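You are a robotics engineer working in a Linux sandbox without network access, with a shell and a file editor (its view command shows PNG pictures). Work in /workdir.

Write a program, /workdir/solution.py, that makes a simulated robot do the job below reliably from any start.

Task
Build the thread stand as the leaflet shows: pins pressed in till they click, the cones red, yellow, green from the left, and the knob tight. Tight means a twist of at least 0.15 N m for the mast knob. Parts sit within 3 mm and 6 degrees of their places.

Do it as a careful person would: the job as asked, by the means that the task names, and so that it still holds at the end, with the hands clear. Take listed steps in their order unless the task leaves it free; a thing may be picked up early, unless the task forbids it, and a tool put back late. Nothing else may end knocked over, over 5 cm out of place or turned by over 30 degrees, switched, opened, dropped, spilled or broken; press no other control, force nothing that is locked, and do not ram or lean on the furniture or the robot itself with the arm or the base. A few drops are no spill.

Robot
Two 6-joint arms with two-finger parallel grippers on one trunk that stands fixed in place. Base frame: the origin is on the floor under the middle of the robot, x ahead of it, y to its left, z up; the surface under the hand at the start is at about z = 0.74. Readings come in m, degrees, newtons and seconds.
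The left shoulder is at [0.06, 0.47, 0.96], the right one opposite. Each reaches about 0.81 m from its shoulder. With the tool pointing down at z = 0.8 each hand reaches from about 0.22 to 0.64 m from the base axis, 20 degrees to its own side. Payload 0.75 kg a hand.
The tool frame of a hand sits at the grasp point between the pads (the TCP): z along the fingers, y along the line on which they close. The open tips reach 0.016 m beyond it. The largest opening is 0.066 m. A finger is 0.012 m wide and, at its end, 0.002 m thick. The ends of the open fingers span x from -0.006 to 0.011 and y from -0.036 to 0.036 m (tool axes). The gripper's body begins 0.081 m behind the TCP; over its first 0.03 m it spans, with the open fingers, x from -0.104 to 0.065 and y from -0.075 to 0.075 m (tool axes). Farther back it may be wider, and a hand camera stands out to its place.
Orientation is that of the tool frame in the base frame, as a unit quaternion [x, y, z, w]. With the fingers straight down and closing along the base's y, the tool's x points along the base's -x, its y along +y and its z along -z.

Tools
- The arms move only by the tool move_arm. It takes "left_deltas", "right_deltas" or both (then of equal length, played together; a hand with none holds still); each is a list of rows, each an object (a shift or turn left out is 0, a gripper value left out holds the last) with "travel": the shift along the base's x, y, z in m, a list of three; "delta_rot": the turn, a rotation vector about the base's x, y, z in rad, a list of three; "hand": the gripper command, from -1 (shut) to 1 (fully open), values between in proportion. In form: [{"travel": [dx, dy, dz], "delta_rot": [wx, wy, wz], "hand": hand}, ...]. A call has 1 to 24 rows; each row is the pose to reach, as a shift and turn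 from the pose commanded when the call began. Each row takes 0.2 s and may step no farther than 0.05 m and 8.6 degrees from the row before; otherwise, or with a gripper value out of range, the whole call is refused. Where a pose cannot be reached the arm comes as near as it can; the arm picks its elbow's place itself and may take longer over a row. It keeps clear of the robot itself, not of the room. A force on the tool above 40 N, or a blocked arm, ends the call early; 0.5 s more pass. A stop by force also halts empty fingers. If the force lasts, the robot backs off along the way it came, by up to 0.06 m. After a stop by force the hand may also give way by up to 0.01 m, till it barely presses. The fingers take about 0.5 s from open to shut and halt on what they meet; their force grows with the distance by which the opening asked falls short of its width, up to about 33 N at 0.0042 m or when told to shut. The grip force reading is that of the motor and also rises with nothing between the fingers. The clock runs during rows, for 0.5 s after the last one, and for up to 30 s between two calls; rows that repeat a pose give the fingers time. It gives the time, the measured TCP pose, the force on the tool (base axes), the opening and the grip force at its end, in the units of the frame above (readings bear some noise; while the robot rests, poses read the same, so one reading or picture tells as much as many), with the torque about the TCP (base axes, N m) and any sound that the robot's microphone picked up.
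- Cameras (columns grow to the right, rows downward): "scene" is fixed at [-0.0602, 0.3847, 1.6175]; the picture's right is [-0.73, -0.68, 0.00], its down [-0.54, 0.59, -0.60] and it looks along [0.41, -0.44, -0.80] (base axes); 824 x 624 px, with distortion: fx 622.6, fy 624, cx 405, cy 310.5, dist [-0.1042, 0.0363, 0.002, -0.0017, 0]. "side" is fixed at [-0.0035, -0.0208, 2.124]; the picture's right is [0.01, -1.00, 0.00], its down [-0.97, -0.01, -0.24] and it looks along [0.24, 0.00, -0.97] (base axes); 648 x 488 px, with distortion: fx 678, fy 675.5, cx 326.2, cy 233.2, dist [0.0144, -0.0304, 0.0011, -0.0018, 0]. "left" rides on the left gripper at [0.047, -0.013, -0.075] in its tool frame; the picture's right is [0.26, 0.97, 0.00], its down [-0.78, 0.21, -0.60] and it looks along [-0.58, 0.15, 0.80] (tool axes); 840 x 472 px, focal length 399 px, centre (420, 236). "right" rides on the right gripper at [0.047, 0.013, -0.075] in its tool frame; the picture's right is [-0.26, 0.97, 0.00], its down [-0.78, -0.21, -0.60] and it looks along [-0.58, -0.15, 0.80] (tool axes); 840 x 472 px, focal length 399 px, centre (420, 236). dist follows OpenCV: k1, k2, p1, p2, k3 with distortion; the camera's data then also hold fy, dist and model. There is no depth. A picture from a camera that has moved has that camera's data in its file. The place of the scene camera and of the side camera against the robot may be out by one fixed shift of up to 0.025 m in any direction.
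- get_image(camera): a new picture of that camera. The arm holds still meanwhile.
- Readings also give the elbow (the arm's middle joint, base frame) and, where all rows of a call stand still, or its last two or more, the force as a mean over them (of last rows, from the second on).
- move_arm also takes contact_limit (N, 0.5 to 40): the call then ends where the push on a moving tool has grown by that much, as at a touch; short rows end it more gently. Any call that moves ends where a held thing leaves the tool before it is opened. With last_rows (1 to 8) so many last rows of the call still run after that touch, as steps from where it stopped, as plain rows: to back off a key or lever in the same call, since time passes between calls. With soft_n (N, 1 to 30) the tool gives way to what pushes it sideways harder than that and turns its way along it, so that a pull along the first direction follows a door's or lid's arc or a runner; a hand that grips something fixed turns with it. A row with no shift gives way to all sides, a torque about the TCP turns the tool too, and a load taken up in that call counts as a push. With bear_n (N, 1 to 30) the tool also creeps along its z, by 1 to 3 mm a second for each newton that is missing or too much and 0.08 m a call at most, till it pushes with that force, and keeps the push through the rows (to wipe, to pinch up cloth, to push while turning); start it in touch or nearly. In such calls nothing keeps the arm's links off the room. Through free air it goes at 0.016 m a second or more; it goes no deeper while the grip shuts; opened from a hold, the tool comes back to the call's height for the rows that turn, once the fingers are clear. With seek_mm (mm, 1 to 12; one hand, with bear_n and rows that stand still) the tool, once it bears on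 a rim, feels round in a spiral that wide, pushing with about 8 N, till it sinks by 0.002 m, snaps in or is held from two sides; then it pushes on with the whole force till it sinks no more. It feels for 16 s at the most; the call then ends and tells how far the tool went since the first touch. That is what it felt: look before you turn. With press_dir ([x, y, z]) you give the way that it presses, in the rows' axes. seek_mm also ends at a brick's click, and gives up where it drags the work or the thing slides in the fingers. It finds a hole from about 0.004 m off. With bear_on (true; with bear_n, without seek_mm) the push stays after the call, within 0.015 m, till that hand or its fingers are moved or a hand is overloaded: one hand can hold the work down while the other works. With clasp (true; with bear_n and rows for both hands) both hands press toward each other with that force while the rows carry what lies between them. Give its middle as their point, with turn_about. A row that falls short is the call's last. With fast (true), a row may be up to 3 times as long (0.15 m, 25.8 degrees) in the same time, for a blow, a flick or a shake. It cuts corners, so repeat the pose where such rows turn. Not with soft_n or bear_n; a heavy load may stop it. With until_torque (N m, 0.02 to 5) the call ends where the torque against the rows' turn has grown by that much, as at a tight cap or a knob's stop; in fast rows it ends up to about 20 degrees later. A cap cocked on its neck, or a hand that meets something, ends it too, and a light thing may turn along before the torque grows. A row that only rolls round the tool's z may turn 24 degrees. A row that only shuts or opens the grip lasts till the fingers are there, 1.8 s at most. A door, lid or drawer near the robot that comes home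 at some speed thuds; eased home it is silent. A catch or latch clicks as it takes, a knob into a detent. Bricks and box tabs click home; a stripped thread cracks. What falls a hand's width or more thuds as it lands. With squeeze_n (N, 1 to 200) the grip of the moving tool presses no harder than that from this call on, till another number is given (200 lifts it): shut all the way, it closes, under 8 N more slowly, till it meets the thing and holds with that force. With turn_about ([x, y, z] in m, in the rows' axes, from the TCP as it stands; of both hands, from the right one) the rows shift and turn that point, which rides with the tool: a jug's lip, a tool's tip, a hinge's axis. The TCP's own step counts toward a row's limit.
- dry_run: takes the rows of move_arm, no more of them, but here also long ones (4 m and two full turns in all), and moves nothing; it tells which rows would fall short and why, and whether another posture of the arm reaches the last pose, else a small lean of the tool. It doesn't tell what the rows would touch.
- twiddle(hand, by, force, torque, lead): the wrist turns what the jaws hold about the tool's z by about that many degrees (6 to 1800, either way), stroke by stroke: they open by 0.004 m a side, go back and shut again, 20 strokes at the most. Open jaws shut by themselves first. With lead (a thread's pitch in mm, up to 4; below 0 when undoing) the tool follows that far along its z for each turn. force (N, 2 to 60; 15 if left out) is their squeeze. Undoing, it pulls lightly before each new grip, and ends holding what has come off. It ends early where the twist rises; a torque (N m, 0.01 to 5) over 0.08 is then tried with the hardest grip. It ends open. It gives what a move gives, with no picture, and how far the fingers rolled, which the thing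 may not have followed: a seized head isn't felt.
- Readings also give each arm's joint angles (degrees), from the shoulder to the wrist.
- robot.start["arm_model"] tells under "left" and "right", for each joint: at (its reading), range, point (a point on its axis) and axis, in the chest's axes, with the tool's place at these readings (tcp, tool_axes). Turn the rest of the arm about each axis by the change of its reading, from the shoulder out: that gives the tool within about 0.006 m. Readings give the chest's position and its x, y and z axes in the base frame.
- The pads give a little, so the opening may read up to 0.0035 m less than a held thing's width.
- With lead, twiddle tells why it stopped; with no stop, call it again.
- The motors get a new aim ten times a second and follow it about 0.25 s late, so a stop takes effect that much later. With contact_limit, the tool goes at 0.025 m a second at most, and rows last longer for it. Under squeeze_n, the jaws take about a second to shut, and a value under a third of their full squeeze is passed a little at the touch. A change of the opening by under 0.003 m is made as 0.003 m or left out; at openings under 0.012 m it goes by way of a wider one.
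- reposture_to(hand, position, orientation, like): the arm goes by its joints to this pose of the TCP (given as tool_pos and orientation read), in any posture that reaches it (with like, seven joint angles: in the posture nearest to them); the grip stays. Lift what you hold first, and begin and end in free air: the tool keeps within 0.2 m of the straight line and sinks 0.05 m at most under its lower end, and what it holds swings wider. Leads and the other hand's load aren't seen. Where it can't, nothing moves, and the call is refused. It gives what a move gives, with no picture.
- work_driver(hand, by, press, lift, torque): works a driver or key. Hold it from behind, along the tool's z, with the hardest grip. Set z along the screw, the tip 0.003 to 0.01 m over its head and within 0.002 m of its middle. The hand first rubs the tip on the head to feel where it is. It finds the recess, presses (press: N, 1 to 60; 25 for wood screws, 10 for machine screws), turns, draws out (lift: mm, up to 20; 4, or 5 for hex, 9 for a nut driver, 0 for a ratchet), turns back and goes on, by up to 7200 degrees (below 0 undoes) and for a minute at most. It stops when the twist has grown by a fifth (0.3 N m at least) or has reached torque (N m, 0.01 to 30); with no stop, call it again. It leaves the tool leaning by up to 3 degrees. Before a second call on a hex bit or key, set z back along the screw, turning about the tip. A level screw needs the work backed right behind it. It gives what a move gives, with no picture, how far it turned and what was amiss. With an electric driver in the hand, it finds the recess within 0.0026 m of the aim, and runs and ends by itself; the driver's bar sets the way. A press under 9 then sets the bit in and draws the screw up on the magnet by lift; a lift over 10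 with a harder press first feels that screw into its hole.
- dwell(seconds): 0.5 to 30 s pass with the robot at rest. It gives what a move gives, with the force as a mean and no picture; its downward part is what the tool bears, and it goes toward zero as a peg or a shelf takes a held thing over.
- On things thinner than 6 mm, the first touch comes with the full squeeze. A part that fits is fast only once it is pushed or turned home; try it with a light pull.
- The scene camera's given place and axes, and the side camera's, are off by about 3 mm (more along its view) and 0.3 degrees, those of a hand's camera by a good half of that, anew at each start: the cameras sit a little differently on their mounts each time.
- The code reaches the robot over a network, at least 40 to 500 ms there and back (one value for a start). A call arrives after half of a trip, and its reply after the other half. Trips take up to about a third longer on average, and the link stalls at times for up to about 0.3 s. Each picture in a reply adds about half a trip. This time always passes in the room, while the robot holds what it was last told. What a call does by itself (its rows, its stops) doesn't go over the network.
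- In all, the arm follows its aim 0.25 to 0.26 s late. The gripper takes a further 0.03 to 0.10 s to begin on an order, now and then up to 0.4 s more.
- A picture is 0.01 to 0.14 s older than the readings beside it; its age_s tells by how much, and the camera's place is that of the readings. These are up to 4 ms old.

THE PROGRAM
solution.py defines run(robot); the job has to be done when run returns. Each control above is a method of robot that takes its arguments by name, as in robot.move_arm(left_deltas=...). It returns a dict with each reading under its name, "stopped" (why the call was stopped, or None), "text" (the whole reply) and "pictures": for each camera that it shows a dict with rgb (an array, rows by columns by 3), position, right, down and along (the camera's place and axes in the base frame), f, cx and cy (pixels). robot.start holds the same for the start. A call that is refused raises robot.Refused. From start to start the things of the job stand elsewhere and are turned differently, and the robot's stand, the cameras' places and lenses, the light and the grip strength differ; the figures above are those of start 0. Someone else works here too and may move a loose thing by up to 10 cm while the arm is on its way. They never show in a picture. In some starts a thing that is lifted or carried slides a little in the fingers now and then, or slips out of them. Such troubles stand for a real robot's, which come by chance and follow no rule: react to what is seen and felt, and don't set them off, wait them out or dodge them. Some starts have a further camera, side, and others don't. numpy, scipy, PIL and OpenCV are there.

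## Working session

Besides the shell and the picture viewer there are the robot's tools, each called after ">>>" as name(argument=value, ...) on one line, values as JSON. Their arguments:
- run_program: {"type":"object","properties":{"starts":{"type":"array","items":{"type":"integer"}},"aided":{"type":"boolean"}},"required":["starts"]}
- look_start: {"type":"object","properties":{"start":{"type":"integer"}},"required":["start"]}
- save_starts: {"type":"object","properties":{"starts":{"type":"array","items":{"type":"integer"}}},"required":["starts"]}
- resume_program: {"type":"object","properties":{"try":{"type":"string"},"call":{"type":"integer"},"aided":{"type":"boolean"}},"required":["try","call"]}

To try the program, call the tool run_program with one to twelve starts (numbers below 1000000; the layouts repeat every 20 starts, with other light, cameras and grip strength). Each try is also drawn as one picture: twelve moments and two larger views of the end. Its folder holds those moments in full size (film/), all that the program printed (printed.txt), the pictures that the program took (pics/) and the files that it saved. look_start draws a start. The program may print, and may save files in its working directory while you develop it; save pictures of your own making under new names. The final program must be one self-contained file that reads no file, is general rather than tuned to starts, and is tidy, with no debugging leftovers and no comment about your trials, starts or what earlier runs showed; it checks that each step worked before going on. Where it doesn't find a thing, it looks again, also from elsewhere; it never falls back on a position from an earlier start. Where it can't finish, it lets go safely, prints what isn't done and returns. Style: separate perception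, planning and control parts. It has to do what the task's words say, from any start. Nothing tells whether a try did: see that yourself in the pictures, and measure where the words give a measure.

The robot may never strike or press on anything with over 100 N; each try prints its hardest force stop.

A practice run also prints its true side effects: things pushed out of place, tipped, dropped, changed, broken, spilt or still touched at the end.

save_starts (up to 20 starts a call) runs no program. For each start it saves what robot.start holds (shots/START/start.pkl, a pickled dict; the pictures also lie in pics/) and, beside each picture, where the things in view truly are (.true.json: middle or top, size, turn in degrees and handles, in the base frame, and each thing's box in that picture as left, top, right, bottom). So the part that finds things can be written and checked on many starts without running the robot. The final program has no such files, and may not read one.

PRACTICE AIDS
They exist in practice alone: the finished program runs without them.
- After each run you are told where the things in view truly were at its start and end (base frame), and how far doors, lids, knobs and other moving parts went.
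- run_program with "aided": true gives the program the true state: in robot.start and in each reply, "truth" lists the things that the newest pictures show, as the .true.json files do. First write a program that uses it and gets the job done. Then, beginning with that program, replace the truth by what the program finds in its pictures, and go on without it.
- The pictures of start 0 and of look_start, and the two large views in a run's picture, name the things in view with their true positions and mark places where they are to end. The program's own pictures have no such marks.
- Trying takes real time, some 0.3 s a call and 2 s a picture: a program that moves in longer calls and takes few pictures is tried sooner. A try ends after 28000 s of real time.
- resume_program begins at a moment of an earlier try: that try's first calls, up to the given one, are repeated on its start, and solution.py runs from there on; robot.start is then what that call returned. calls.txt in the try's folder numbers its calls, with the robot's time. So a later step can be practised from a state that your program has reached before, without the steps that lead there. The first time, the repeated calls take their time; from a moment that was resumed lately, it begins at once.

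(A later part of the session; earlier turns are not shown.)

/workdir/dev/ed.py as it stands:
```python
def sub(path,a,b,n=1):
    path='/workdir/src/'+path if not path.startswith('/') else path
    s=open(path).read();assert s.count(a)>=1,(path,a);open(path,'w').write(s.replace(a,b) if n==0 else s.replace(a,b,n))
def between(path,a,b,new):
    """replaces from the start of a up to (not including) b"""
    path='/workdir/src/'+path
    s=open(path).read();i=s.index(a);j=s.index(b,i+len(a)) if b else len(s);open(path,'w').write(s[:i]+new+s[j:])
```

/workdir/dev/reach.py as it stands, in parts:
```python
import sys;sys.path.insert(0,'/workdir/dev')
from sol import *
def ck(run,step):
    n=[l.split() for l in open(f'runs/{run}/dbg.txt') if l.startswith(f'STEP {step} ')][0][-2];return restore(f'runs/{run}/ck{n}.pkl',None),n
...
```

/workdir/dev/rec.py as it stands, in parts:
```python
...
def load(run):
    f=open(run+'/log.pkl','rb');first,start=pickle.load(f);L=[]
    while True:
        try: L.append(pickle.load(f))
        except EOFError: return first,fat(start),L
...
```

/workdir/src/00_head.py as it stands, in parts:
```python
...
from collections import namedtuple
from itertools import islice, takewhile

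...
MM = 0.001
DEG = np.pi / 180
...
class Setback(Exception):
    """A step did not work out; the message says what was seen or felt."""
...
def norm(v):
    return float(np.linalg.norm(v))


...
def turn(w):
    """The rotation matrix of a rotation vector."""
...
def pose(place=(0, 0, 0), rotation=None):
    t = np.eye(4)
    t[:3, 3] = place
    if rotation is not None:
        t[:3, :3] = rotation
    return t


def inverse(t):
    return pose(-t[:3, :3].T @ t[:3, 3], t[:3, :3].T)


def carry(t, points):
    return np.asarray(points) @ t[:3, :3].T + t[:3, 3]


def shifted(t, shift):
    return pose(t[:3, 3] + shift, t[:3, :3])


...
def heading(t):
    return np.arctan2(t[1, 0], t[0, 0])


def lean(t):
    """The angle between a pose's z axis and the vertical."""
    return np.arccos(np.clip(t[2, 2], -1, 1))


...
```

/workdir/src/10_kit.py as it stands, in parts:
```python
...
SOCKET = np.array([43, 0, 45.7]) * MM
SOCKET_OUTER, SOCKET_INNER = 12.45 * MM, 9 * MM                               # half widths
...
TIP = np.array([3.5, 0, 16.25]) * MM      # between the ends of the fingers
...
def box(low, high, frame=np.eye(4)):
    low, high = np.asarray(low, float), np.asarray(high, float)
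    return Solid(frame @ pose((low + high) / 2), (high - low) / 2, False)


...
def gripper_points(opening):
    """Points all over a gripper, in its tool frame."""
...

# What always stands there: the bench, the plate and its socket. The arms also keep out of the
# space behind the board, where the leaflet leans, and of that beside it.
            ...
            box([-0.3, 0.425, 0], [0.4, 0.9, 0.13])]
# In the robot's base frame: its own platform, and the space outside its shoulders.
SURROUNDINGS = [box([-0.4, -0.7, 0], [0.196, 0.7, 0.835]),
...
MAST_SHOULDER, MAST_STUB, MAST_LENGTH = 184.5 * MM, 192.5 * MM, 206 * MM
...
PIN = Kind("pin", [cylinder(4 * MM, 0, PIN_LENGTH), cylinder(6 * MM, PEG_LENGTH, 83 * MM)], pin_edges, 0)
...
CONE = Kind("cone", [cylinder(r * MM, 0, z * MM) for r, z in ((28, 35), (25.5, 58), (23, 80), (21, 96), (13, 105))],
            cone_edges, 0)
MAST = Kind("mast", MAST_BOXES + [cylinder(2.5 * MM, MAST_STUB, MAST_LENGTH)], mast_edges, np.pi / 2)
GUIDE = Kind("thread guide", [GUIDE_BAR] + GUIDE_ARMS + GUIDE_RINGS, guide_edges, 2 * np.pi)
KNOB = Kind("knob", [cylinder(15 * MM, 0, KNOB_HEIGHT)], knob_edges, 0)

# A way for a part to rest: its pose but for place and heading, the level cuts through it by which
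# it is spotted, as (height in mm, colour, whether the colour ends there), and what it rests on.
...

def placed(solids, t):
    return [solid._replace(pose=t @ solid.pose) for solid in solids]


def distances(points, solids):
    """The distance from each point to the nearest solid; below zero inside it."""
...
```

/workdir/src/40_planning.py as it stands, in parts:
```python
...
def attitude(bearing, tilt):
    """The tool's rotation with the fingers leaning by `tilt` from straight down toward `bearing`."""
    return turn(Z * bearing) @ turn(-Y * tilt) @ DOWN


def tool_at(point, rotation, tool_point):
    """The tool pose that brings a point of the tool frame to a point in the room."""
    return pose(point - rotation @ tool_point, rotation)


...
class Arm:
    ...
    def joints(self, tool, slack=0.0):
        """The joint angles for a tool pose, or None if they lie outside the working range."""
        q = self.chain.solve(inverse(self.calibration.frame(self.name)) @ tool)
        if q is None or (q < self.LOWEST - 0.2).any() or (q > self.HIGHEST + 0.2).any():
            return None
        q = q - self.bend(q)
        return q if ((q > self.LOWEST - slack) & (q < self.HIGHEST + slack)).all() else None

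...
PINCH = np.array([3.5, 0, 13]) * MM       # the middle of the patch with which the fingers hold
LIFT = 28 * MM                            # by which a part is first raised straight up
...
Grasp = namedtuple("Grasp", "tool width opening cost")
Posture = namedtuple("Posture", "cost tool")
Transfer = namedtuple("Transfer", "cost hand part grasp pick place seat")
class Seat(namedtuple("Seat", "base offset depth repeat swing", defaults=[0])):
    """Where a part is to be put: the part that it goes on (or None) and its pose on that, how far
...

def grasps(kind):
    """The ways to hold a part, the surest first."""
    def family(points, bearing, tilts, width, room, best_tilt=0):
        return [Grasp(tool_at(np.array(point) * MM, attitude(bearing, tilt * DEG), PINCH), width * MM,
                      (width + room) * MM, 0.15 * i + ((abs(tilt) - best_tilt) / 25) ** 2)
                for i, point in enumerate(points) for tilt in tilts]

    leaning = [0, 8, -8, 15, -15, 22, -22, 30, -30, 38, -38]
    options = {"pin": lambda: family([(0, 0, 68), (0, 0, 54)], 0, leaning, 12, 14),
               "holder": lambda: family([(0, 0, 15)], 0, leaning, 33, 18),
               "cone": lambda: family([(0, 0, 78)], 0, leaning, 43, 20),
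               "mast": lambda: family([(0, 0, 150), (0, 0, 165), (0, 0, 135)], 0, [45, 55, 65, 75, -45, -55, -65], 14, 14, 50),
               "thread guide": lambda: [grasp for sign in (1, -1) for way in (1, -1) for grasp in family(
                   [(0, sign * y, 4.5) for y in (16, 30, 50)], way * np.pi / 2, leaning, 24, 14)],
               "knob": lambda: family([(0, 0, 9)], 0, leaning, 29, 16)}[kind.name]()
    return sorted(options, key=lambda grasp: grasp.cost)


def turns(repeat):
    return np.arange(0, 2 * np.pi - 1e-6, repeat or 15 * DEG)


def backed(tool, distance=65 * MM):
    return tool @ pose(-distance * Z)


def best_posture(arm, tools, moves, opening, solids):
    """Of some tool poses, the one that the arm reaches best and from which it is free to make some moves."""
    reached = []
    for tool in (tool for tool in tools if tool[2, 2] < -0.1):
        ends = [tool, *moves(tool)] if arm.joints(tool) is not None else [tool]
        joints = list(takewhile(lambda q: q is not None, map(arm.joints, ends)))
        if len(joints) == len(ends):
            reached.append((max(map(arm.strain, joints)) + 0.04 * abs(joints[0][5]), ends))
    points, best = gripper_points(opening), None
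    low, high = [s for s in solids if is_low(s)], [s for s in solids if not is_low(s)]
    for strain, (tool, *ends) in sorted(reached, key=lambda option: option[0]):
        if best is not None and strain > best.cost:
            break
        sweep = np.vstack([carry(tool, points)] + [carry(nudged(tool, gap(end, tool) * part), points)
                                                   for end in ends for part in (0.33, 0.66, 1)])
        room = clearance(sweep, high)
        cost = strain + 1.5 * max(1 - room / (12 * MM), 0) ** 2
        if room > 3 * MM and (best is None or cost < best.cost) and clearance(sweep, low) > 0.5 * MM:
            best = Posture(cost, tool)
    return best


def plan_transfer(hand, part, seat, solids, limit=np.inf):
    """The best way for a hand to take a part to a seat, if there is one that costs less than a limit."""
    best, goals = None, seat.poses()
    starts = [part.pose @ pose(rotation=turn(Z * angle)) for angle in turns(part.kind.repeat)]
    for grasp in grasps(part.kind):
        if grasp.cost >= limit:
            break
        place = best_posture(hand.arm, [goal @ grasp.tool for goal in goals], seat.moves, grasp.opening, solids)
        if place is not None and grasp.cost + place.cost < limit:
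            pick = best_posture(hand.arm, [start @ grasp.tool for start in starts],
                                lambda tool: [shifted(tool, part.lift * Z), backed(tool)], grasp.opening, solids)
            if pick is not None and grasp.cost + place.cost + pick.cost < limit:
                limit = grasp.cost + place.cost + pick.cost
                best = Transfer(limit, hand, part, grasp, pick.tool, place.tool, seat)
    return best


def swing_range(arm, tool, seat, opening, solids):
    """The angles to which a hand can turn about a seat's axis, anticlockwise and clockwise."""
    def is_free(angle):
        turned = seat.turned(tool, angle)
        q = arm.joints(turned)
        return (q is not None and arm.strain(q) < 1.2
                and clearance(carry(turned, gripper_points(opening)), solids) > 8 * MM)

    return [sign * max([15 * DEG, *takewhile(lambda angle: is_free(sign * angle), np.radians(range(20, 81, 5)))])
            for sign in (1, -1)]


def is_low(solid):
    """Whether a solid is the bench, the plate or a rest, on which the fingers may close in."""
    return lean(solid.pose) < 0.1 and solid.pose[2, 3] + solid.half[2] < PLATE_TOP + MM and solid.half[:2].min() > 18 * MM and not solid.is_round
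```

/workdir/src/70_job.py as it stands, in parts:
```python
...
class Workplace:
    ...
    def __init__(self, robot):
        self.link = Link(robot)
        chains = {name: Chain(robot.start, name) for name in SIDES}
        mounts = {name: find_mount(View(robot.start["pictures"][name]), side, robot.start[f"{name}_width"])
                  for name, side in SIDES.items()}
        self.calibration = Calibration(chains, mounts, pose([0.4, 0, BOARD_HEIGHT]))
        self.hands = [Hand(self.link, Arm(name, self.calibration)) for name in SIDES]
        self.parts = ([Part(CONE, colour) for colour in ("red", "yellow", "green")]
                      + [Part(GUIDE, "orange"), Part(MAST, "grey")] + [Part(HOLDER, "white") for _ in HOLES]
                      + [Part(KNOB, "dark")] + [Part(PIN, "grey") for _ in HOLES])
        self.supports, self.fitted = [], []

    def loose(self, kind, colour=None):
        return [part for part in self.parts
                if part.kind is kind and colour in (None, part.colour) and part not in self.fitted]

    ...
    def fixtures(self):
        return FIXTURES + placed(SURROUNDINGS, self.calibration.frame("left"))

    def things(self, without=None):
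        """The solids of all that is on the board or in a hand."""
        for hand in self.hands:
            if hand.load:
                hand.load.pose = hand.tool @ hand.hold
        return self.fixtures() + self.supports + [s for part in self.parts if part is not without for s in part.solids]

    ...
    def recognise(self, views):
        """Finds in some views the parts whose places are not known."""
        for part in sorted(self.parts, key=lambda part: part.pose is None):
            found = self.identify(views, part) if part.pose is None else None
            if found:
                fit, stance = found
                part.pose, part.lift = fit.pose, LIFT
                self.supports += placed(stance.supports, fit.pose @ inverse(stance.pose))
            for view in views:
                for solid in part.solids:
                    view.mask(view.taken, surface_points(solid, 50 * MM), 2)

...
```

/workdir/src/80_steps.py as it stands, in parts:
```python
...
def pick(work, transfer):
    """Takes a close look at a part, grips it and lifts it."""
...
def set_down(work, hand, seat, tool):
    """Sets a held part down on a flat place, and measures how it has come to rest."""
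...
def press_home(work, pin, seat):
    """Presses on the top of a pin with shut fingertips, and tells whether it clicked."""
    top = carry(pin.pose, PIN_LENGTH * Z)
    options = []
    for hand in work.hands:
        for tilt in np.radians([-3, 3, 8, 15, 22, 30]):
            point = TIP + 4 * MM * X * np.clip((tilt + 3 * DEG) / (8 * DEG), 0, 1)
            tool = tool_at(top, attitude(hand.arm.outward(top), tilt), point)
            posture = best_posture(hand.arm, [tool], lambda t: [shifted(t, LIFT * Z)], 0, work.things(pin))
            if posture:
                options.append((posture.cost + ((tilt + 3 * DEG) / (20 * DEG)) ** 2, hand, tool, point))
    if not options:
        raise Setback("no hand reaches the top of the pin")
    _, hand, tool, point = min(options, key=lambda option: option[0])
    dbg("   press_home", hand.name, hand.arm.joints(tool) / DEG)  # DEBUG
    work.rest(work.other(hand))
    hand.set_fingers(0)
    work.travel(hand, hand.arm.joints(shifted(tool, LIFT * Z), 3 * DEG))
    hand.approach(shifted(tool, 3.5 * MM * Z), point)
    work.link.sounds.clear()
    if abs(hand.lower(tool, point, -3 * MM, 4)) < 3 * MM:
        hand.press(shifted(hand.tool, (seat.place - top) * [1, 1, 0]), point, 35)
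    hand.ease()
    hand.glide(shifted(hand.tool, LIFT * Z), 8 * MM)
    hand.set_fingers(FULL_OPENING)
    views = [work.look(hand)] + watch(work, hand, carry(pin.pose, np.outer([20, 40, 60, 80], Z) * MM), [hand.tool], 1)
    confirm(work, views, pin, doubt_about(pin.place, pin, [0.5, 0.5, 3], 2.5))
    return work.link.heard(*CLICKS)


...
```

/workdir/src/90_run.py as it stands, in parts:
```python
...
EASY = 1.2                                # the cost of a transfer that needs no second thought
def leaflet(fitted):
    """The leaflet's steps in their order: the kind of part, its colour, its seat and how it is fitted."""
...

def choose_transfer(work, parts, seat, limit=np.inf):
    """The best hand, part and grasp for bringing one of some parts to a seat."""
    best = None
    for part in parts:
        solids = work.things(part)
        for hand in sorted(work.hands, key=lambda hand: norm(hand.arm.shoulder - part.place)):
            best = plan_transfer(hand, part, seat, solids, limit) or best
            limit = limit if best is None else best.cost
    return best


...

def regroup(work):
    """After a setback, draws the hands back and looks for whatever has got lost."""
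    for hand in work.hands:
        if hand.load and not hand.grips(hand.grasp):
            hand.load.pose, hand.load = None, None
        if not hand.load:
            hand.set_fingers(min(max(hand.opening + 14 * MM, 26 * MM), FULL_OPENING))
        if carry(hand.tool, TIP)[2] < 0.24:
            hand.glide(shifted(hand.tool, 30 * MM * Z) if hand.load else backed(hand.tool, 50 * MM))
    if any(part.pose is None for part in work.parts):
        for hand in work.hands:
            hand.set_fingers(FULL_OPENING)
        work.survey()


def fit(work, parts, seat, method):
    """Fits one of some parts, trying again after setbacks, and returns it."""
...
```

View /tmp/m.png

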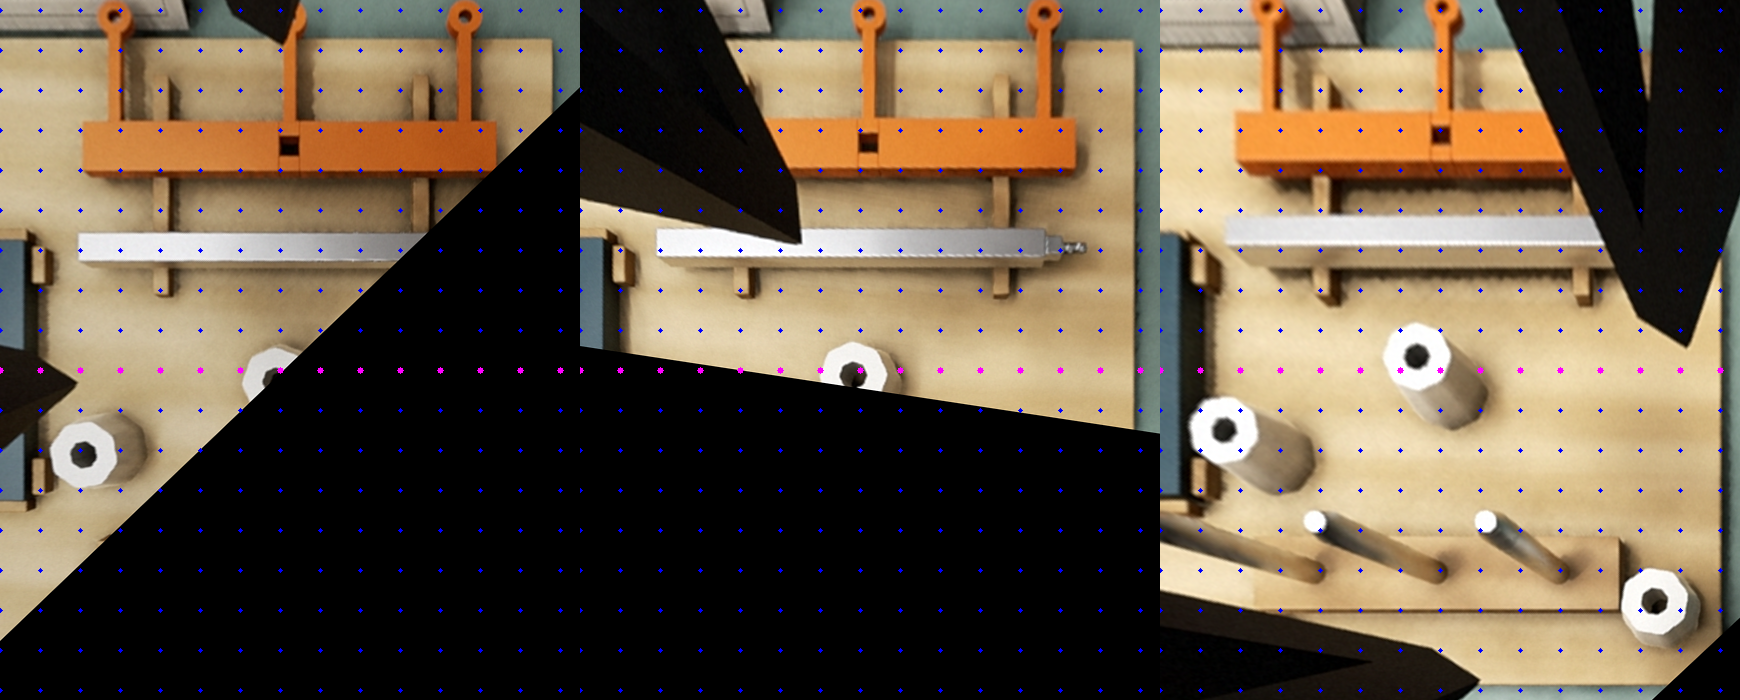

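```bash
cd /workdir; cat > /tmp/e.py <<'E'
import sys;sys.path.insert(0,'/workdir/dev')
from ed import *
between('10_kit.py','# What always stands there','# In the robot\'s base frame','''# The low things that parts rest on, and on which the fingers may close in: the bench, the plate
# and the blocks around it, the rack for the pins and the two rails.
RESTS = [box(*np.array(corners) * MM) for corners in (
    [(-400, -900, -200), (600, 900, 0)], [(-64, -135, 0), (64, 135, 15.6)],
    [(-71, -147, 0), (71, -111, 10)], [(-71, 111, 0), (71, 147, 10)], [(-121, -351, 0), (-83, -169, 14)],
    [(36, -206, 0), (149, -196, 10)], [(36, -336, 0), (149, -326, 10)])]
# Besides these, the arms keep off the socket and out of the space behind the board, where the
# leaflet leans, and of that beside it.
FIXTURES = RESTS + [box(SOCKET * X - SOCKET_OUTER * (X + Y), SOCKET + SOCKET_OUTER * (X + Y)),
                    box([0, -0.23, 0], [0.2, 0.23, 0.34], pose([0.178, 0, -0.009], turn(Y * 25 * DEG))),
                    box([-0.3, 0.425, 0], [0.4, 0.9, 0.13])]
''')
between('10_kit.py','# A way for a part to rest','def placed','''# A way for a part to rest: its pose but for place and heading, and the level cuts through it by
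# which it is spotted, as (height in mm, colour, whether the colour ends there).
Stance = namedtuple("Stance", "pose cuts")


def stances(kind, colour):
    return {"pin": [Stance(pose(3.3 * MM * Z), [(90, colour, True)])],
            "holder": [Stance(pose(), [(29.5, colour, True)])],
            "cone": [Stance(pose(), [(14, colour, False), (50, colour, False), (88, colour, False),
                                     (104.5, "black", True)])],
            "mast": [Stance(pose([-MAST_LENGTH / 2, 0, 17 * MM], turn(Y * np.pi / 2)),
                            [(23.5, colour, True), (19, colour, True)])],
            "thread guide": [Stance(pose(10 * MM * Z), [(18, colour, True)]), Stance(pose(), [(8, colour, True)])],
            "knob": [Stance(pose(), [(15.5, colour, True)])]}[kind.name]


def is_low(solid):
    return any(solid is rest for rest in RESTS)


''')
sub('70_job.py','        self.supports, self.fitted = [], []','        self.fitted = []')
sub('70_job.py','self.fixtures() + self.supports + [','self.fixtures() + [')
sub('70_job.py','''                fit, stance = found
                part.pose, part.lift = fit.pose, LIFT
                self.supports += placed(stance.supports, fit.pose @ inverse(stance.pose))
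''','''                part.pose, part.lift = found[0].pose, LIFT
''')
between('40_planning.py','def grasps(kind)','def turns(','''def grasps(points, tilts, width, room, bearings=(0,), best_tilt=0):
    """Ways to hold a part at some points, of which the first is the surest; lengths in millimetres.

    Near a part's foot the fingers hold so much higher that their leaning tips do not stand out.
    """
    def grasp(rank, point, bearing, tilt):
        lowest = 1.3 * MM + (TIP - PINCH)[2] * np.cos(tilt * DEG) + 5 * MM * abs(np.sin(tilt * DEG))
        tool = tool_at(np.maximum(np.array(point) * MM, [-1, -1, lowest]), attitude(bearing * DEG, tilt * DEG), PINCH)
        return Grasp(tool, width * MM, (width + room) * MM, 0.15 * rank ** 2 + ((abs(tilt) - best_tilt) / 25) ** 2)

    return [grasp(rank, point, bearing, sign * tilt) for rank, point in enumerate(points)
            for bearing in bearings for tilt in tilts for sign in ((1, -1) if tilt else (1,))]


LEANING = (0, 8, 15, 22, 30, 38, 45, 52)
GRASPS = {name: sorted(options, key=lambda grasp: grasp.cost) for name, options in {
    "pin": grasps([(0, 0, 68), (0, 0, 54)], LEANING, 12, 14),
    "holder": grasps([(0, 0, 15)], LEANING, 33, 18),
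    "cone": grasps([(0, 0, 78)], LEANING, 43, 20),
    "mast": grasps([(0, 0, 150), (0, 0, 165), (0, 0, 135)], (45, 55, 65, 75), 14, 14, best_tilt=50),
    "thread guide": [grasp for side in (1, -1) for grasp in grasps(
        [(0, side * y, 4.5) for y in (16, 23, 30, 38, 46, 54)], LEANING, 24, 14, (90, -90))],
    "knob": grasps([(0, 0, 9)], LEANING, 29, 16)}.items()}


''')
sub('40_planning.py','''    points, best = gripper_points(opening), None
''','''    points, best = gripper_points(opening), Posture(np.inf, None)
''')
sub('40_planning.py','if best is not None and strain > best.cost:','if strain > best.cost:')
sub('40_planning.py','(best is None or cost < best.cost)','cost < best.cost')
between('40_planning.py','def plan_transfer','def swing_range','''class Site:
    """The poses that a part has, or may be given, at one place, and how the hands reach it there."""

    def __init__(self, poses, moves, solids, seat=None):
        self.poses, self.moves, self.solids, self.seat = poses, moves, solids, seat
        self.postures = {}

    @classmethod
    def at_seat(cls, seat, solids):
        return cls(seat.poses(), seat.moves, solids, seat)

    @classmethod
    def of_part(cls, kind, t, lift, solids):
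        return cls([t @ pose(rotation=turn(Z * angle)) for angle in turns(kind.repeat)],
                   lambda tool: [shifted(tool, lift * Z), backed(tool)], solids)

    def posture(self, hand, grasp):
        key = hand.name, id(grasp)
        if key not in self.postures:
            self.postures[key] = best_posture(hand.arm, [t @ grasp.tool for t in self.poses], self.moves,
                                              grasp.opening, self.solids)
        return self.postures[key]


def plan_transfer(hands, part, source, target, limit):
    """The best way to take a part from one site to another, if one costs less than a limit."""
    best, sites = None, sorted((target, source), key=lambda site: -len(site.postures))
    for grasp, hand in product(GRASPS[part.kind.name], hands):
        cost = grasp.cost
        for site in sites:
            cost += site.posture(hand, grasp).cost if cost < limit else 0
        if cost < limit:
            limit, best = cost, Transfer(cost, hand, part, grasp, source.posture(hand, grasp).tool,
                                         target.posture(hand, grasp).tool, target.seat)
    return best


def free_poses(kind, solids, toward):
    """Upright poses on the board, clear of other things and well apart, those nearest to some points first."""
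    cell, repeat = 4 * MM, kind.repeat if kind is GUIDE else 0
    x, y = np.meshgrid(np.arange(-0.152, 0.17, cell), np.arange(-0.392, 0.396, cell))
    places = np.c_[x.ravel(), y.ravel(), np.zeros(x.size)]
    free = np.uint8(distances(places + 5 * MM * Z, [s for s in solids if s is not RESTS[0]]) > 12 * MM)
    around = np.stack(np.meshgrid(*[np.arange(-27, 28) * cell] * 2, [5 * MM]), -1).reshape(-1, 3)
    far = np.max([np.linalg.norm(places - point, axis=1) for point in toward], axis=0)
    poses = []
    for yaw in np.arange(0, repeat or 1e-3, 15 * DEG):
        footprint = np.uint8(distances(around @ turn(Z * yaw), kind.solids) < cell / 2).reshape(55, 55)
        fits = cv2.erode(free.reshape(x.shape), footprint, borderValue=0).ravel() > 0
        for _ in range(4 if repeat else 10):
            if fits.any():
                at = np.argmin(np.where(fits, far, np.inf))
                poses.append((far[at], pose(places[at], turn(Z * yaw))))
                fits &= np.linalg.norm(places - places[at], axis=1) > 35 * MM
    return [t for _, t in sorted(poses, key=lambda option: option[0])]


def plan_relay(hands, part, source, target, limit):
    """The first of two transfers that take a part to a site by way of a free place on the board.

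    Its cost is that of both.
    """
    best = None
    for t in free_poses(part.kind, source.solids, [hand.arm.shoulder for hand in hands]):
        onward = plan_transfer(hands, part, Site.of_part(part.kind, t, LIFT, source.solids), target, limit)
        stop = Site.at_seat(Seat(None, t, 0, part.kind.repeat if part.kind is GUIDE else 0), source.solids)
        first = onward and plan_transfer(hands, part, source, stop, limit - onward.cost)
        if first:
            best = first._replace(cost=first.cost + onward.cost)
            limit = best.cost - 0.1
    return best


''')
between('40_planning.py','\n\ndef is_low',None,'')
sub('00_head.py','import islice, takewhile','import islice, product, takewhile')
sub('80_steps.py','''            if posture:
''','''            if posture.tool is not None:
''')
between('90_run.py','def choose_transfer','def regroup','''def choose(planner, work, parts, seat, limit=np.inf):
    """The best that a planner finds for bringing one of some parts to a seat, or None."""
    best = None
    for part in parts:
        solids = work.things(part)
        source = Site.of_part(part.kind, part.pose, part.lift, solids)
        best = planner(work.hands, part, source, Site.at_seat(seat, solids), best.cost if best else limit) or best
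    return best


def fetch(work, parts, seat):
    """Picks up the best placed of some parts, by way of a stop on the board if that is surer."""
    transfer = choose(plan_transfer, work, parts, seat)
    if (transfer is None or transfer.cost > EASY) and parts[0].kind not in (PIN, MAST):
        relay = choose(plan_relay, work, parts, seat, transfer.cost - EASY / 2 if transfer else np.inf)
        if relay:
            dbg("  relay", transfer and transfer.cost, relay.hand.name, relay.cost, relay.seat.place / MM, heading(relay.seat.pose) / DEG)  # DEBUG
            pick(work, relay)
            set_down(work, relay.hand, relay.seat, relay.place)
            transfer = choose(plan_transfer, work, [relay.part], seat)
    if transfer is None:
        raise Setback(f"no hand can bring the {parts[0].name} to its place")
    dbg("  fetch", transfer.part.name, transfer.hand.name, round(transfer.cost, 2), round(transfer.grasp.cost, 2), transfer.hand.arm.joints(transfer.place) / DEG)  # DEBUG
    pick(work, transfer)
    return transfer


''')
E
python /tmp/e.py; cat > dev/reach2.py <<'E'
import sys;sys.path.insert(0,'/workdir/dev')
from reach import *
def gs(t):
    g=t.grasp.tool;return '%s cost %.2f pinch %s lean %.0f q %s | %s'%(t.hand.name,t.cost,carry(g,PINCH)/MM,180-lean(g)/DEG,t.hand.arm.joints(t.pick)/DEG,t.hand.arm.joints(t.place)/DEG)
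for s in (1,2,10,11):
  w,n=ck(f'034_start{s}',10)
  for step in (10,11):
    kind,_,seat,_=list(islice(leaflet(w.fitted),step,step+1))[0];part=w.loose(kind)[0];t0=time.time()
    d=choose(plan_transfer,w,[part],seat);print('start',s,kind.name,'direct',d and gs(d),round(time.time()-t0,1))
    r=choose(plan_relay,w,[part],seat,d.cost-.6 if d else np.inf);print('  relay',r and (r.seat.place/MM,heading(r.seat.pose)/DEG,gs(r)),round(time.time()-t0,1))
    if r:
        part.pose=r.seat.pose;d=choose(plan_transfer,w,[part],seat);print('  onward',gs(d))
    part.pose=seat.pose;w.fitted.append(part)
    if kind is KNOB: print('  arc',np.array(swing_range(d.hand.arm,d.place,seat,d.grasp.opening,w.fixtures()+[s for p in w.fitted if p.kind is CONE for s in p.solids]))/DEG)
E
python dev/reach2.py
```

```text
start 1 thread guide direct right cost 1.14 pinch [  0.   -16.     6.19] lean 22 q [ 39.43  50.69  67.85 -18.67  74.68 -44.78] | [ 49.49  38.28  52.91  13.7   70.45 136.72] 0.7
  relay None 4.6
start 1 knob direct left cost 1.05 pinch [0. 0. 9.] lean 15 q [ 35.46  21.86 125.74 -23.89  39.52 132.22] | [50.83 33.67 57.08  1.34 74.32 -6.75] 0.6
  relay None 1.0
  arc [ 75. -60.]
start 2 thread guide direct None 4.6
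  relay (array([   4., -260.,    0.]), np.float64(0.0), 'right cost 4.79 pinch [ 0.   16.    4.55] lean 0 q [ 29.3   51.01  63.97   0.08  65.63 118.57] | [ 40.03  41.02  86.13   0.12  53.38 -50.75]') 36.9
  onward right cost 4.68 pinch [  0.   -30.     7.13] lean 45 q [  16.94   36.94  111.47   73.72   45.41 -135.04] | [ 42.67  45.44  47.47  36.69  60.27 -59.43]
start 2 knob direct left cost 1.03 pinch [0. 0. 9.] lean 15 q [  10.33   24.9   119.4    16.71   39.6  -128.51] | [46.07 30.05 63.52 -3.88 67.64 -0.57] 1.1
  relay None 1.8
  arc [ 80. -80.]
start 10 thread guide direct right cost 1.16 pinch [  0.   -23.     6.19] lean 22 q [ 30.58  55.16  58.74 -16.12  79.28 -54.27] | [ 39.32  37.81  53.87  19.91  74.7  126.58] 0.3
  relay None 0.7
start 10 knob direct left cost 2.82 pinch [0. 0. 9.] lean 30 q [ 50.2   27.31 121.11 -36.02  49.96 140.22] | [50.33 38.16 52.95 -0.34 59.16  4.77] 1.0
  relay (array([-136.,   92.,    0.]), np.float64(0.0), 'left cost 1.81 pinch [0. 0. 9.] lean 0 q [ 32.84  20.8  125.35   2.04  34.09   3.07] | [ 59.93  37.44  92.07   1.92  50.64 -29.7 ]') 5.1
  onward right cost 1.73 pinch [0. 0. 9.] lean 22 q [ 63.09  48.01  74.1   18.04  39.2  -37.96] | [47.61 37.3  52.07  0.66 69.18  4.14]
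  arc [ 45. -40.]
start 11 thread guide direct None 5.5
  relay (array([   4., -260.,    0.]), np.float64(0.0), 'right cost 2.79 pinch [ 0.   16.    4.55] lean 0 q [ 32.42  41.45  82.78   0.74  53.57 124.22] | [ 44.73  34.45  99.24   0.72  43.82 -43.6 ]') 49.3
  onward right cost 2.67 pinch [  0.   -16.     6.94] lean 38 q [ 24.11  30.14 122.97  77.12  32.53  47.84] | [ 49.1   38.96  57.11  28.39  54.81 131.27]
start 11 knob direct left cost 0.80 pinch [0. 0. 9.] lean 8 q [ 14.43  19.92 128.06  -0.95  40.03   5.49] | [  50.86   31.93   59.39   -7.65   84.71 -107.74] 2.3
  relay None 3.1
  arc [ 75. -55.]
```

```bash
cd /workdir; cat > dev/moved.py <<'E'
"""things whose true place changed while no hand was near"""
import sys;sys.path.insert(0,'/workdir/dev')
import rec,numpy as np
for run in sys.argv[1:]:
    first,start,L=rec.load(run);seen={};last=start
    for n,name,a,r in [(0,'start',{},start)]+L:
        if 'left_tool_pos' in r: last=r
        for t in r.get('truth',[]):
            c=np.array(t['centre']);S=seen.setdefault(t['name'],[])
            near=min(np.linalg.norm(c-last[h+'_tool_pos']) for h in('left','right'))
            if all(np.linalg.norm(c-s)>.006 for s in S):
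                if near>.12 and n>0 and (len(S)>={'spool pin':3,'cone holder':3,'serger cone':3}.get(t['name'],1)): print(run,n,t['name'],c,t.get('tilt'),'hand %.2f'%near)
                S.append(c)
E
python dev/moved.py runs/034_start* | head -40; python - <<'E'
import sys;sys.path.insert(0,'/workdir/dev')
import rec
f,s,L=rec.load('/workdir/runs/034_start1');print(s['truth'][:3]);print(L[100][3].keys(), L[100][3]['text'][:1500])
E
grep -n "SETBACK" -B8 runs/034_start2/dbg.txt | head -60
```

```text
[{'name': 'cone holder', 'centre': [0.383, -0.179, 0.764], 'size': [0.039, 0.039, 0.03], 'yaw': 46.0, 'tilt': 0, 'foot_top_z': [0.749, 0.779]}, {'name': 'serger cone', 'centre': [0.377, 0.23, 0.801], 'size': [0.056, 0.056, 0.105], 'yaw': 69.0, 'tilt': 0, 'foot_top_z': [0.749, 0.854]}, {'name': 'cone holder', 'centre': [0.345, -0.24, 0.764], 'size': [0.039, 0.039, 0.03], 'yaw': -90.0, 'tilt': 0, 'foot_top_z': [0.749, 0.779]}]
dict_keys(['stopped', 'text', 'time_s', 'left_tool_pos', 'left_orientation', 'left_wrist_force', 'left_wrist_torque', 'left_width', 'left_gripper_force', 'left_joint angles', 'left_elbow', 'right_tool_pos', 'right_orientation', 'right_wrist_force', 'right_wrist_torque', 'right_width', 'right_gripper_force', 'right_joint angles', 'right_elbow', "left joints allow a turn about the tool's z of", 'chest position', 'chest axes', 'truth', 'pictures']) time_s: 219.4
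left_tool_pos: [0.3543, 0.1097, 0.8646]
left_orientation: [0.408, 0.913, 0.022, -0.019]
left_wrist_force: [-0.9, 1.1, 2.9]
left_wrist_torque: [0.17, 0.12, -0.01]
left_width: 0.0
left_gripper_force: 25.7
left_joint angles: [51.3, 30.4, 0.0, 84.2, -1.3, 68.5, 3.7]
left_elbow: [0.187, 0.3112, 1.1888]
right_tool_pos: [0.2904, -0.4104, 1.1093]
right_orientation: [0.001, 0.999, 0.011, 0.042]
right_wrist_force: [4.1, 1.4, 1.6]
right_wrist_torque: [0.02, -0.06, 0.03]
right_width: 0.0657
right_gripper_force: 0.1
right_joint angles: [14.4, -25.4, 0.0, 105.4, 0.1, 95.0, 14.5]
right_elbow: [-0.012, -0.4888, 1.2569]
left joints allow a turn about the tool's z of: [170.0, -170.0]
chest position: [0.0001, -0.0002, 0.9599]
chest axes: [[1.0, 0.0, 0.0], [0.0, 1.0, 0.0], [0.0, 0.0, 1.0]]
280-      lower 0.0 [ 1.55 -0.92 22.  ] 0.9 ([0.405, 0.076, 0.839], 2, 130.0)
281-      lower 0.0 [-0.74  0.72 15.72] 0.7 ([0.403, 0.078, 0.833], 2, 130.0)
282-      lower 0.0 [ 0.63 -0.64 12.64] 2.3 ([0.404, 0.077, 0.829], 2, 130.0)
283-      lower 0.0 [ 0.17 -0.1   7.51] 2.3 ([0.404, 0.077, 0.824], 1, 130.0)
284-      lower 0.0 [-0.5   0.9   1.61] 0.1 ([0.403, 0.078, 0.818], 2, 130.0)
285-      lower 0.0 [ 1.16 -1.06  1.59] 8.9 ([0.404, 0.077, 0.819], 3, 130.0)
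286-   sight yellow cone 0.66 140 [ 1.74 -1.92  6.33 -0.69 -0.66  0.  ] [1, 1] s036
287-   seated [ 1.74 -1.92  6.33 -0.69 -0.66  0.  ]
288:  SETBACK the yellow cone is 6.8 mm and 1 degrees from its place
--
374-      lower 0.0 [0.81 1.65 1.09] 3.8 ([0.465, 0.081, 0.868], 1, 89.0)
375-      lower 1.3 [1.61 2.79 0.9 ] 3.3 ([0.465, 0.081, 0.868], 1, 89.0)
376-      lower 2.8 [1.75 3.68 0.96] 5.0 ([0.465, 0.082, 0.868], 1, 89.0)
377-      lower 3.4 [1.75 3.92 0.98] 6.9 ([0.465, 0.082, 0.868], 1, 89.0)
378-      lower 4.6 [2.66 4.3  0.9 ] 9.8 ([0.465, 0.082, 0.868], 1, 89.0)
379-   sight mast 0.77 173 [-0.25 -0.77  1.08 -0.88 -0.03  1.16] [1, 0] s047
380-   seated [-0.25 -0.77  1.08 -0.88 -0.03  1.16]
381-STEP 10 thread guide 791 1206.2
382:  SETBACK no hand can bring the thread guide to its place
383:  SETBACK no hand can bring the thread guide to its place
384:  SETBACK no hand can bring the thread guide to its place
385:  SETBACK no hand can bring the thread guide to its place
386:  SETBACK no hand can bring the thread guide to its place
387:  SETBACK no hand can bring the thread guide to its place
388:  SETBACK no hand can bring the thread guide to its place
389:  SETBACK no hand can bring the thread guide to its place
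```

View /workdir/runs/034_start2/s036.jpg

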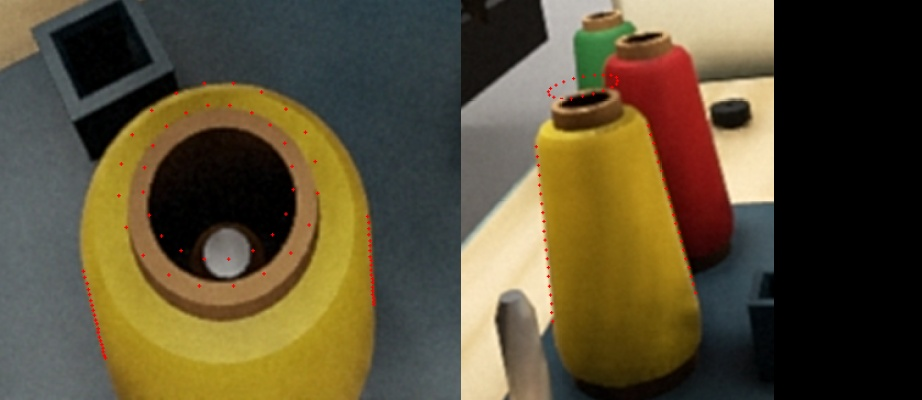

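```bash
cd /workdir; grep -h "sight.*cone\|seated\|SETBACK" runs/034_start*/dbg.txt | grep -A1 cone | grep -v "^--" | cut -c1-130 | head -90; sed -n 262,300p runs/034_start2/dbg.txt
```

```text
   sight red cone 0.87 80 [-0.8  -0.04  0.25 -0.08  0.27  0.  ] [1] s027
   sight red cone 0.79 149 [-0.24 -0.29 -0.13  0.12 -0.03  0.  ] [1, 1, 1] s028
   sight red cone 0.85 160 [ 1.35  0.19  0.65 -0.02 -0.27 -0.  ] [1, 1] s030
   seated [ 1.35  0.19  0.65 -0.02 -0.27 -0.  ]
   sight yellow cone 0.63 80 [-2.3   0.19  0.25  0.18  0.1   0.  ] [0] s031
   sight yellow cone 0.69 150 [ 1.76 -0.84  0.1   1.04 -0.44  0.01] [1, 1, 1] s032
   sight yellow cone 0.73 140 [ 0.36  0.06  2.    0.74  0.02 -0.  ] [1, 1] s034
   seated [ 0.36  0.06  2.    0.74  0.02 -0.  ]
   sight green cone 0.84 74 [ 0.32  0.47  0.45  0.27 -0.17 -0.  ] [1] s035
   sight green cone 0.75 151 [-0.8  -0.72 -0.24 -0.45  0.78 -0.01] [1, 1, 0] s036
   sight green cone 0.83 136 [ 0.07 -0.3   0.66  1.07 -0.5  -0.  ] [1, 1] s038
   seated [ 0.07 -0.3   0.66  1.07 -0.5   0.  ]
   sight red cone 0.82 80 [ 0.8  -0.53  0.66  0.13  0.35  0.  ] [0] s025
   sight red cone 0.67 151 [-1.27  0.7  -0.12  0.83  1.07  0.02] [1, 1, 1] s026
   sight red cone 0.89 160 [ 0.75 -0.17  0.9   0.34  0.23 -0.  ] [1, 1] s028
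   seated [ 0.75 -0.17  0.9   0.34  0.23 -0.  ]
   sight yellow cone 0.82 80 [-1.18  0.08  0.55  0.1   0.17 -0.  ] [0] s029
   sight yellow cone 0.76 153 [ 1.13 -0.19 -0.64  1.01 -0.42 -0.01] [1, 1, 1] s030
   sight yellow cone 0.68 154 [ 0.73 -0.51  0.75  2.07 -0.13 -0.02] [1, 1] s032
   seated [ 0.73 -0.51  0.75  2.07 -0.13 -0.03]
   sight green cone 0.82 80 [-0.94  0.65  0.66  0.09  0.34  0.  ] [1] s033
   sight green cone 0.83 80 [-1.18  3.09  0.68  0.87  1.5   0.  ] [1] s034
   sight green cone 0.82 80 [ 0.84 -2.3   0.1  -0.75 -0.53  0.  ] [1] s035
   sight green cone 0.7 149 [-0.07 -0.39 -0.35 -0.06  0.33 -0.  ] [1, 1, 1] s036
   sight green cone 0.85 125 [ 0.82  0.61  0.89  0.69 -0.4   0.  ] [1, 1] s038
   seated [ 0.82  0.61  0.89  0.69 -0.4  -0.  ]
   sight red cone 0.78 80 [-0.83  0.26  0.34  0.    0.14  0.  ] [0] s027
   sight red cone 0.81 142 [ 0.2   0.33 -0.38 -0.03  0.23  0.  ] [1, 1, 1] s028
   sight red cone 0.77 140 [ 0.96 -1.06  2.45 -0.33 -0.23 -0.  ] [1, 1] s030
   seated [ 0.96 -1.06  2.45 -0.33 -0.23 -0.  ]
   sight yellow cone 0.78 80 [-1.3   0.27  0.75 -0.    0.4   0.  ] [0] s031
   sight yellow cone 0.73 149 [-0.34  1.29  0.42 -0.07  0.21 -0.  ] [1, 1, 1] s032
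   sight yellow cone 0.72 140 [ 0.83 -1.13  3.95  0.73 -0.54  0.  ] [1, 1] s034
   seated [ 0.83 -1.13  3.95  0.73 -0.54  0.  ]
  SETBACK the yellow cone is 4.2 mm and 1 degrees from its place
   sight yellow cone 0.7 80 [-0.27 -0.15 -0.33 -0.14 -0.03 -0.  ] [1] s035
   sight yellow cone 0.75 150 [-0.88 -0.02 -2.36  0.61  0.99 -0.03] [1, 1, 1] s036
   sight yellow cone 0.71 140 [ 2.11 -0.88  5.32  0.13 -1.39  0.02] [1, 1] s038
   seated [ 2.11 -0.88  5.32  0.13 -1.39  0.02]
  SETBACK the yellow cone is 5.8 mm and 1 degrees from its place
   sight yellow cone 0.72 80 [-0.81  0.68 -0.43 -0.13 -0.04 -0.  ] [1] s039
   sight yellow cone 0.7 151 [-0.49  0.43 -2.73  0.8   0.62 -0.03] [1, 1, 1] s040
   sight yellow cone 0.72 140 [ 0.55  0.97  2.14  1.   -0.18 -0.01] [1, 1] s042
   seated [ 0.55  0.97  2.14  1.   -0.18 -0.01]
   sight green cone 0.84 80 [-0.06  0.79  0.62  0.16  0.03  0.  ] [1] s043
   sight green cone 0.73 152 [-0.16 -1.   -0.96 -0.29  0.74 -0.  ] [1, 1, 1] s044
   sight green cone 0.78 140 [ 0.08  1.29  2.45  0.91 -0.91 -0.  ] [1, 0] s046
   seated [ 0.08  1.29  2.45  0.91 -0.91 -0.  ]
   sight red cone 0.83 80 [-0.76 -0.03  0.26 -0.1   0.16  0.  ] [0] s029
   sight red cone 0.77 145 [ 0.31 -0.5   0.19 -0.3  -0.26 -0.  ] [1, 1, 1] s030
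   sight red cone 0.84 140 [ 0.67 -0.29  1.56 -0.45 -0.64 -0.  ] [1, 1] s032
   seated [ 0.67 -0.29  1.56 -0.45 -0.64 -0.  ]
   sight yellow cone 0.79 80 [-0.56  0.01  0.57  0.19  0.28 -0.  ] [0] s033
   sight yellow cone 0.74 152 [ 0.31  0.64 -1.26  0.2  -0.47  0.  ] [1, 1, 1] s034
   sight yellow cone 0.66 140 [ 1.74 -1.92  6.33 -0.69 -0.66  0.  ] [1, 1] s036
   seated [ 1.74 -1.92  6.33 -0.69 -0.66  0.  ]
  SETBACK the yellow cone is 6.8 mm and 1 degrees from its place
   sight yellow cone 0.64 80 [-0.86  0.66 -0.66 -0.08 -0.44  0.  ] [1] s037
   sight yellow cone 0.69 155 [ 0.47  0.43 -3.9   0.11 -0.37 -0.  ] [1, 1, 1] s038
   sight yellow cone 0.73 160 [ 0.87 -1.08  1.02 -0.13 -1.   -0.01] [1, 1] s040
   seated [ 0.87 -1.08  1.02 -0.13 -1.   -0.01]
   sight green cone 0.85 77 [ 0.38  1.06  0.4   0.19 -0.17 -0.  ] [1] s041
   sight green cone 0.71 151 [-0.51  0.28 -0.41  0.28  0.53  0.01] [1, 1, 0] s042
   sight green cone 0.79 136 [ 1.61  0.3   0.76  1.2  -0.12 -0.  ] [1, 1] s044
   seated [ 1.61  0.3   0.76  1.2  -0.12 -0.  ]
      lower 0.0 [ 0.85 -1.29 77.94] 3.1 ([0.405, 0.076, 0.895], 2, 129.0)
      lower 0.0 [ 1.   -1.06 76.16] 2.0 ([0.405, 0.076, 0.893], 2, 129.0)
      lower 0.0 [ 0.99 -0.98 74.44] 2.8 ([0.405, 0.076, 0.891], 2, 129.0)
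      lower 0.0 [ 0.62 -0.7  72.99] 2.0 ([0.405, 0.077, 0.89], 2, 129.0)
      lower 0.0 [ 1.09 -0.58 70.84] -2.9 ([0.405, 0.076, 0.888], 2, 129.0)
      lower 0.0 [ 1.76 -1.73 70.72] 2.7 ([0.406, 0.076, 0.887], 2, 129.0)
      lower 1.2 [ 0.68 -0.55 68.83] 1.6 ([0.405, 0.077, 0.886], 2, 129.0)
      lower 0.0 [ 0.51 -0.31 65.99] 2.6 ([0.405, 0.077, 0.883], 2, 129.0)
      lower 0.0 [ 0.76 -0.49 61.38] 2.2 ([0.405, 0.077, 0.878], 2, 129.0)
      lower 0.0 [-0.04  0.31 54.64] 1.3 ([0.404, 0.078, 0.871], 2, 129.0)
      lower 0.0 [ 1.38 -1.04 50.88] 0.6 ([0.405, 0.076, 0.868], 2, 129.0)
      lower 0.0 [-0.03  0.48 44.72] 1.1 ([0.404, 0.078, 0.862], 2, 129.0)
      lower 0.0 [ 1.28 -1.55 41.79] 1.2 ([0.405, 0.076, 0.859], 1, 129.0)
      lower 2.0 [ 2.04 -2.69 40.92] 2.5 ([0.406, 0.075, 0.858], 1, 130.0)
      lower 2.9 [ 2.68 -3.24 39.66] 3.4 ([0.406, 0.074, 0.857], 1, 130.0)
      lower 0.0 [ 0.27 -0.89 34.65] 1.3 ([0.404, 0.077, 0.851], 2, 129.0)
      lower 0.0 [ 0.59  0.38 29.83] 1.9 ([0.404, 0.078, 0.847], 1, 130.0)
      lower 0.0 [ 1.63 -0.9  26.14] 2.4 ([0.405, 0.077, 0.843], 1, 130.0)
      lower 0.0 [ 1.55 -0.92 22.  ] 0.9 ([0.405, 0.076, 0.839], 2, 130.0)
      lower 0.0 [-0.74  0.72 15.72] 0.7 ([0.403, 0.078, 0.833], 2, 130.0)
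      lower 0.0 [ 0.63 -0.64 12.64] 2.3 ([0.404, 0.077, 0.829], 2, 130.0)
      lower 0.0 [ 0.17 -0.1   7.51] 2.3 ([0.404, 0.077, 0.824], 1, 130.0)
      lower 0.0 [-0.5   0.9   1.61] 0.1 ([0.403, 0.078, 0.818], 2, 130.0)
      lower 0.0 [ 1.16 -1.06  1.59] 8.9 ([0.404, 0.077, 0.819], 3, 130.0)
   sight yellow cone 0.66 140 [ 1.74 -1.92  6.33 -0.69 -0.66  0.  ] [1, 1] s036
   seated [ 1.74 -1.92  6.33 -0.69 -0.66  0.  ]
  SETBACK the yellow cone is 6.8 mm and 1 degrees from its place
  fetch yellow cone left 0.01 0.0 [51.07 40.41 68.57 -3.99 68.89  3.36]
   sight yellow cone 0.64 80 [-0.86  0.66 -0.66 -0.08 -0.44  0.  ] [1] s037
   width 0.0426 hold err [-0.53  0.73 -0.47 -0.19 -0.5   0.4 ]
   sight yellow cone 0.69 155 [ 0.47  0.43 -3.9   0.11 -0.37 -0.  ] [1, 1, 1] s038
   sight pin 0.71 39 [-0.11  0.15 -0.01 -0.15  0.18  0.  ] [1, 1, 1] s039
    peck [0. 0. 0.] [ 1.6  -0.95 79.36] 1.1
      lower 0.0 [ 1.17 -0.68 77.44] -1.2 ([0.406, 0.078, 0.893], 2, 128.0)
      lower 0.0 [ 1.6  -1.01 76.72] -0.1 ([0.406, 0.077, 0.893], 2, 128.0)
      lower 0.8 [ 2.79 -2.49 75.13] 2.3 ([0.407, 0.076, 0.891], 2, 128.0)
      lower 0.0 [ 1.51 -1.31 72.73] 2.3 ([0.406, 0.077, 0.888], 2, 128.0)
      lower 0.0 [ 0.94 -0.17 71.1 ] 2.0 ([0.406, 0.078, 0.887], 2, 128.0)
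      lower 0.0 [ 1.57 -0.72 70.53] 2.6 ([0.406, 0.078, 0.886], 2, 128.0)
```

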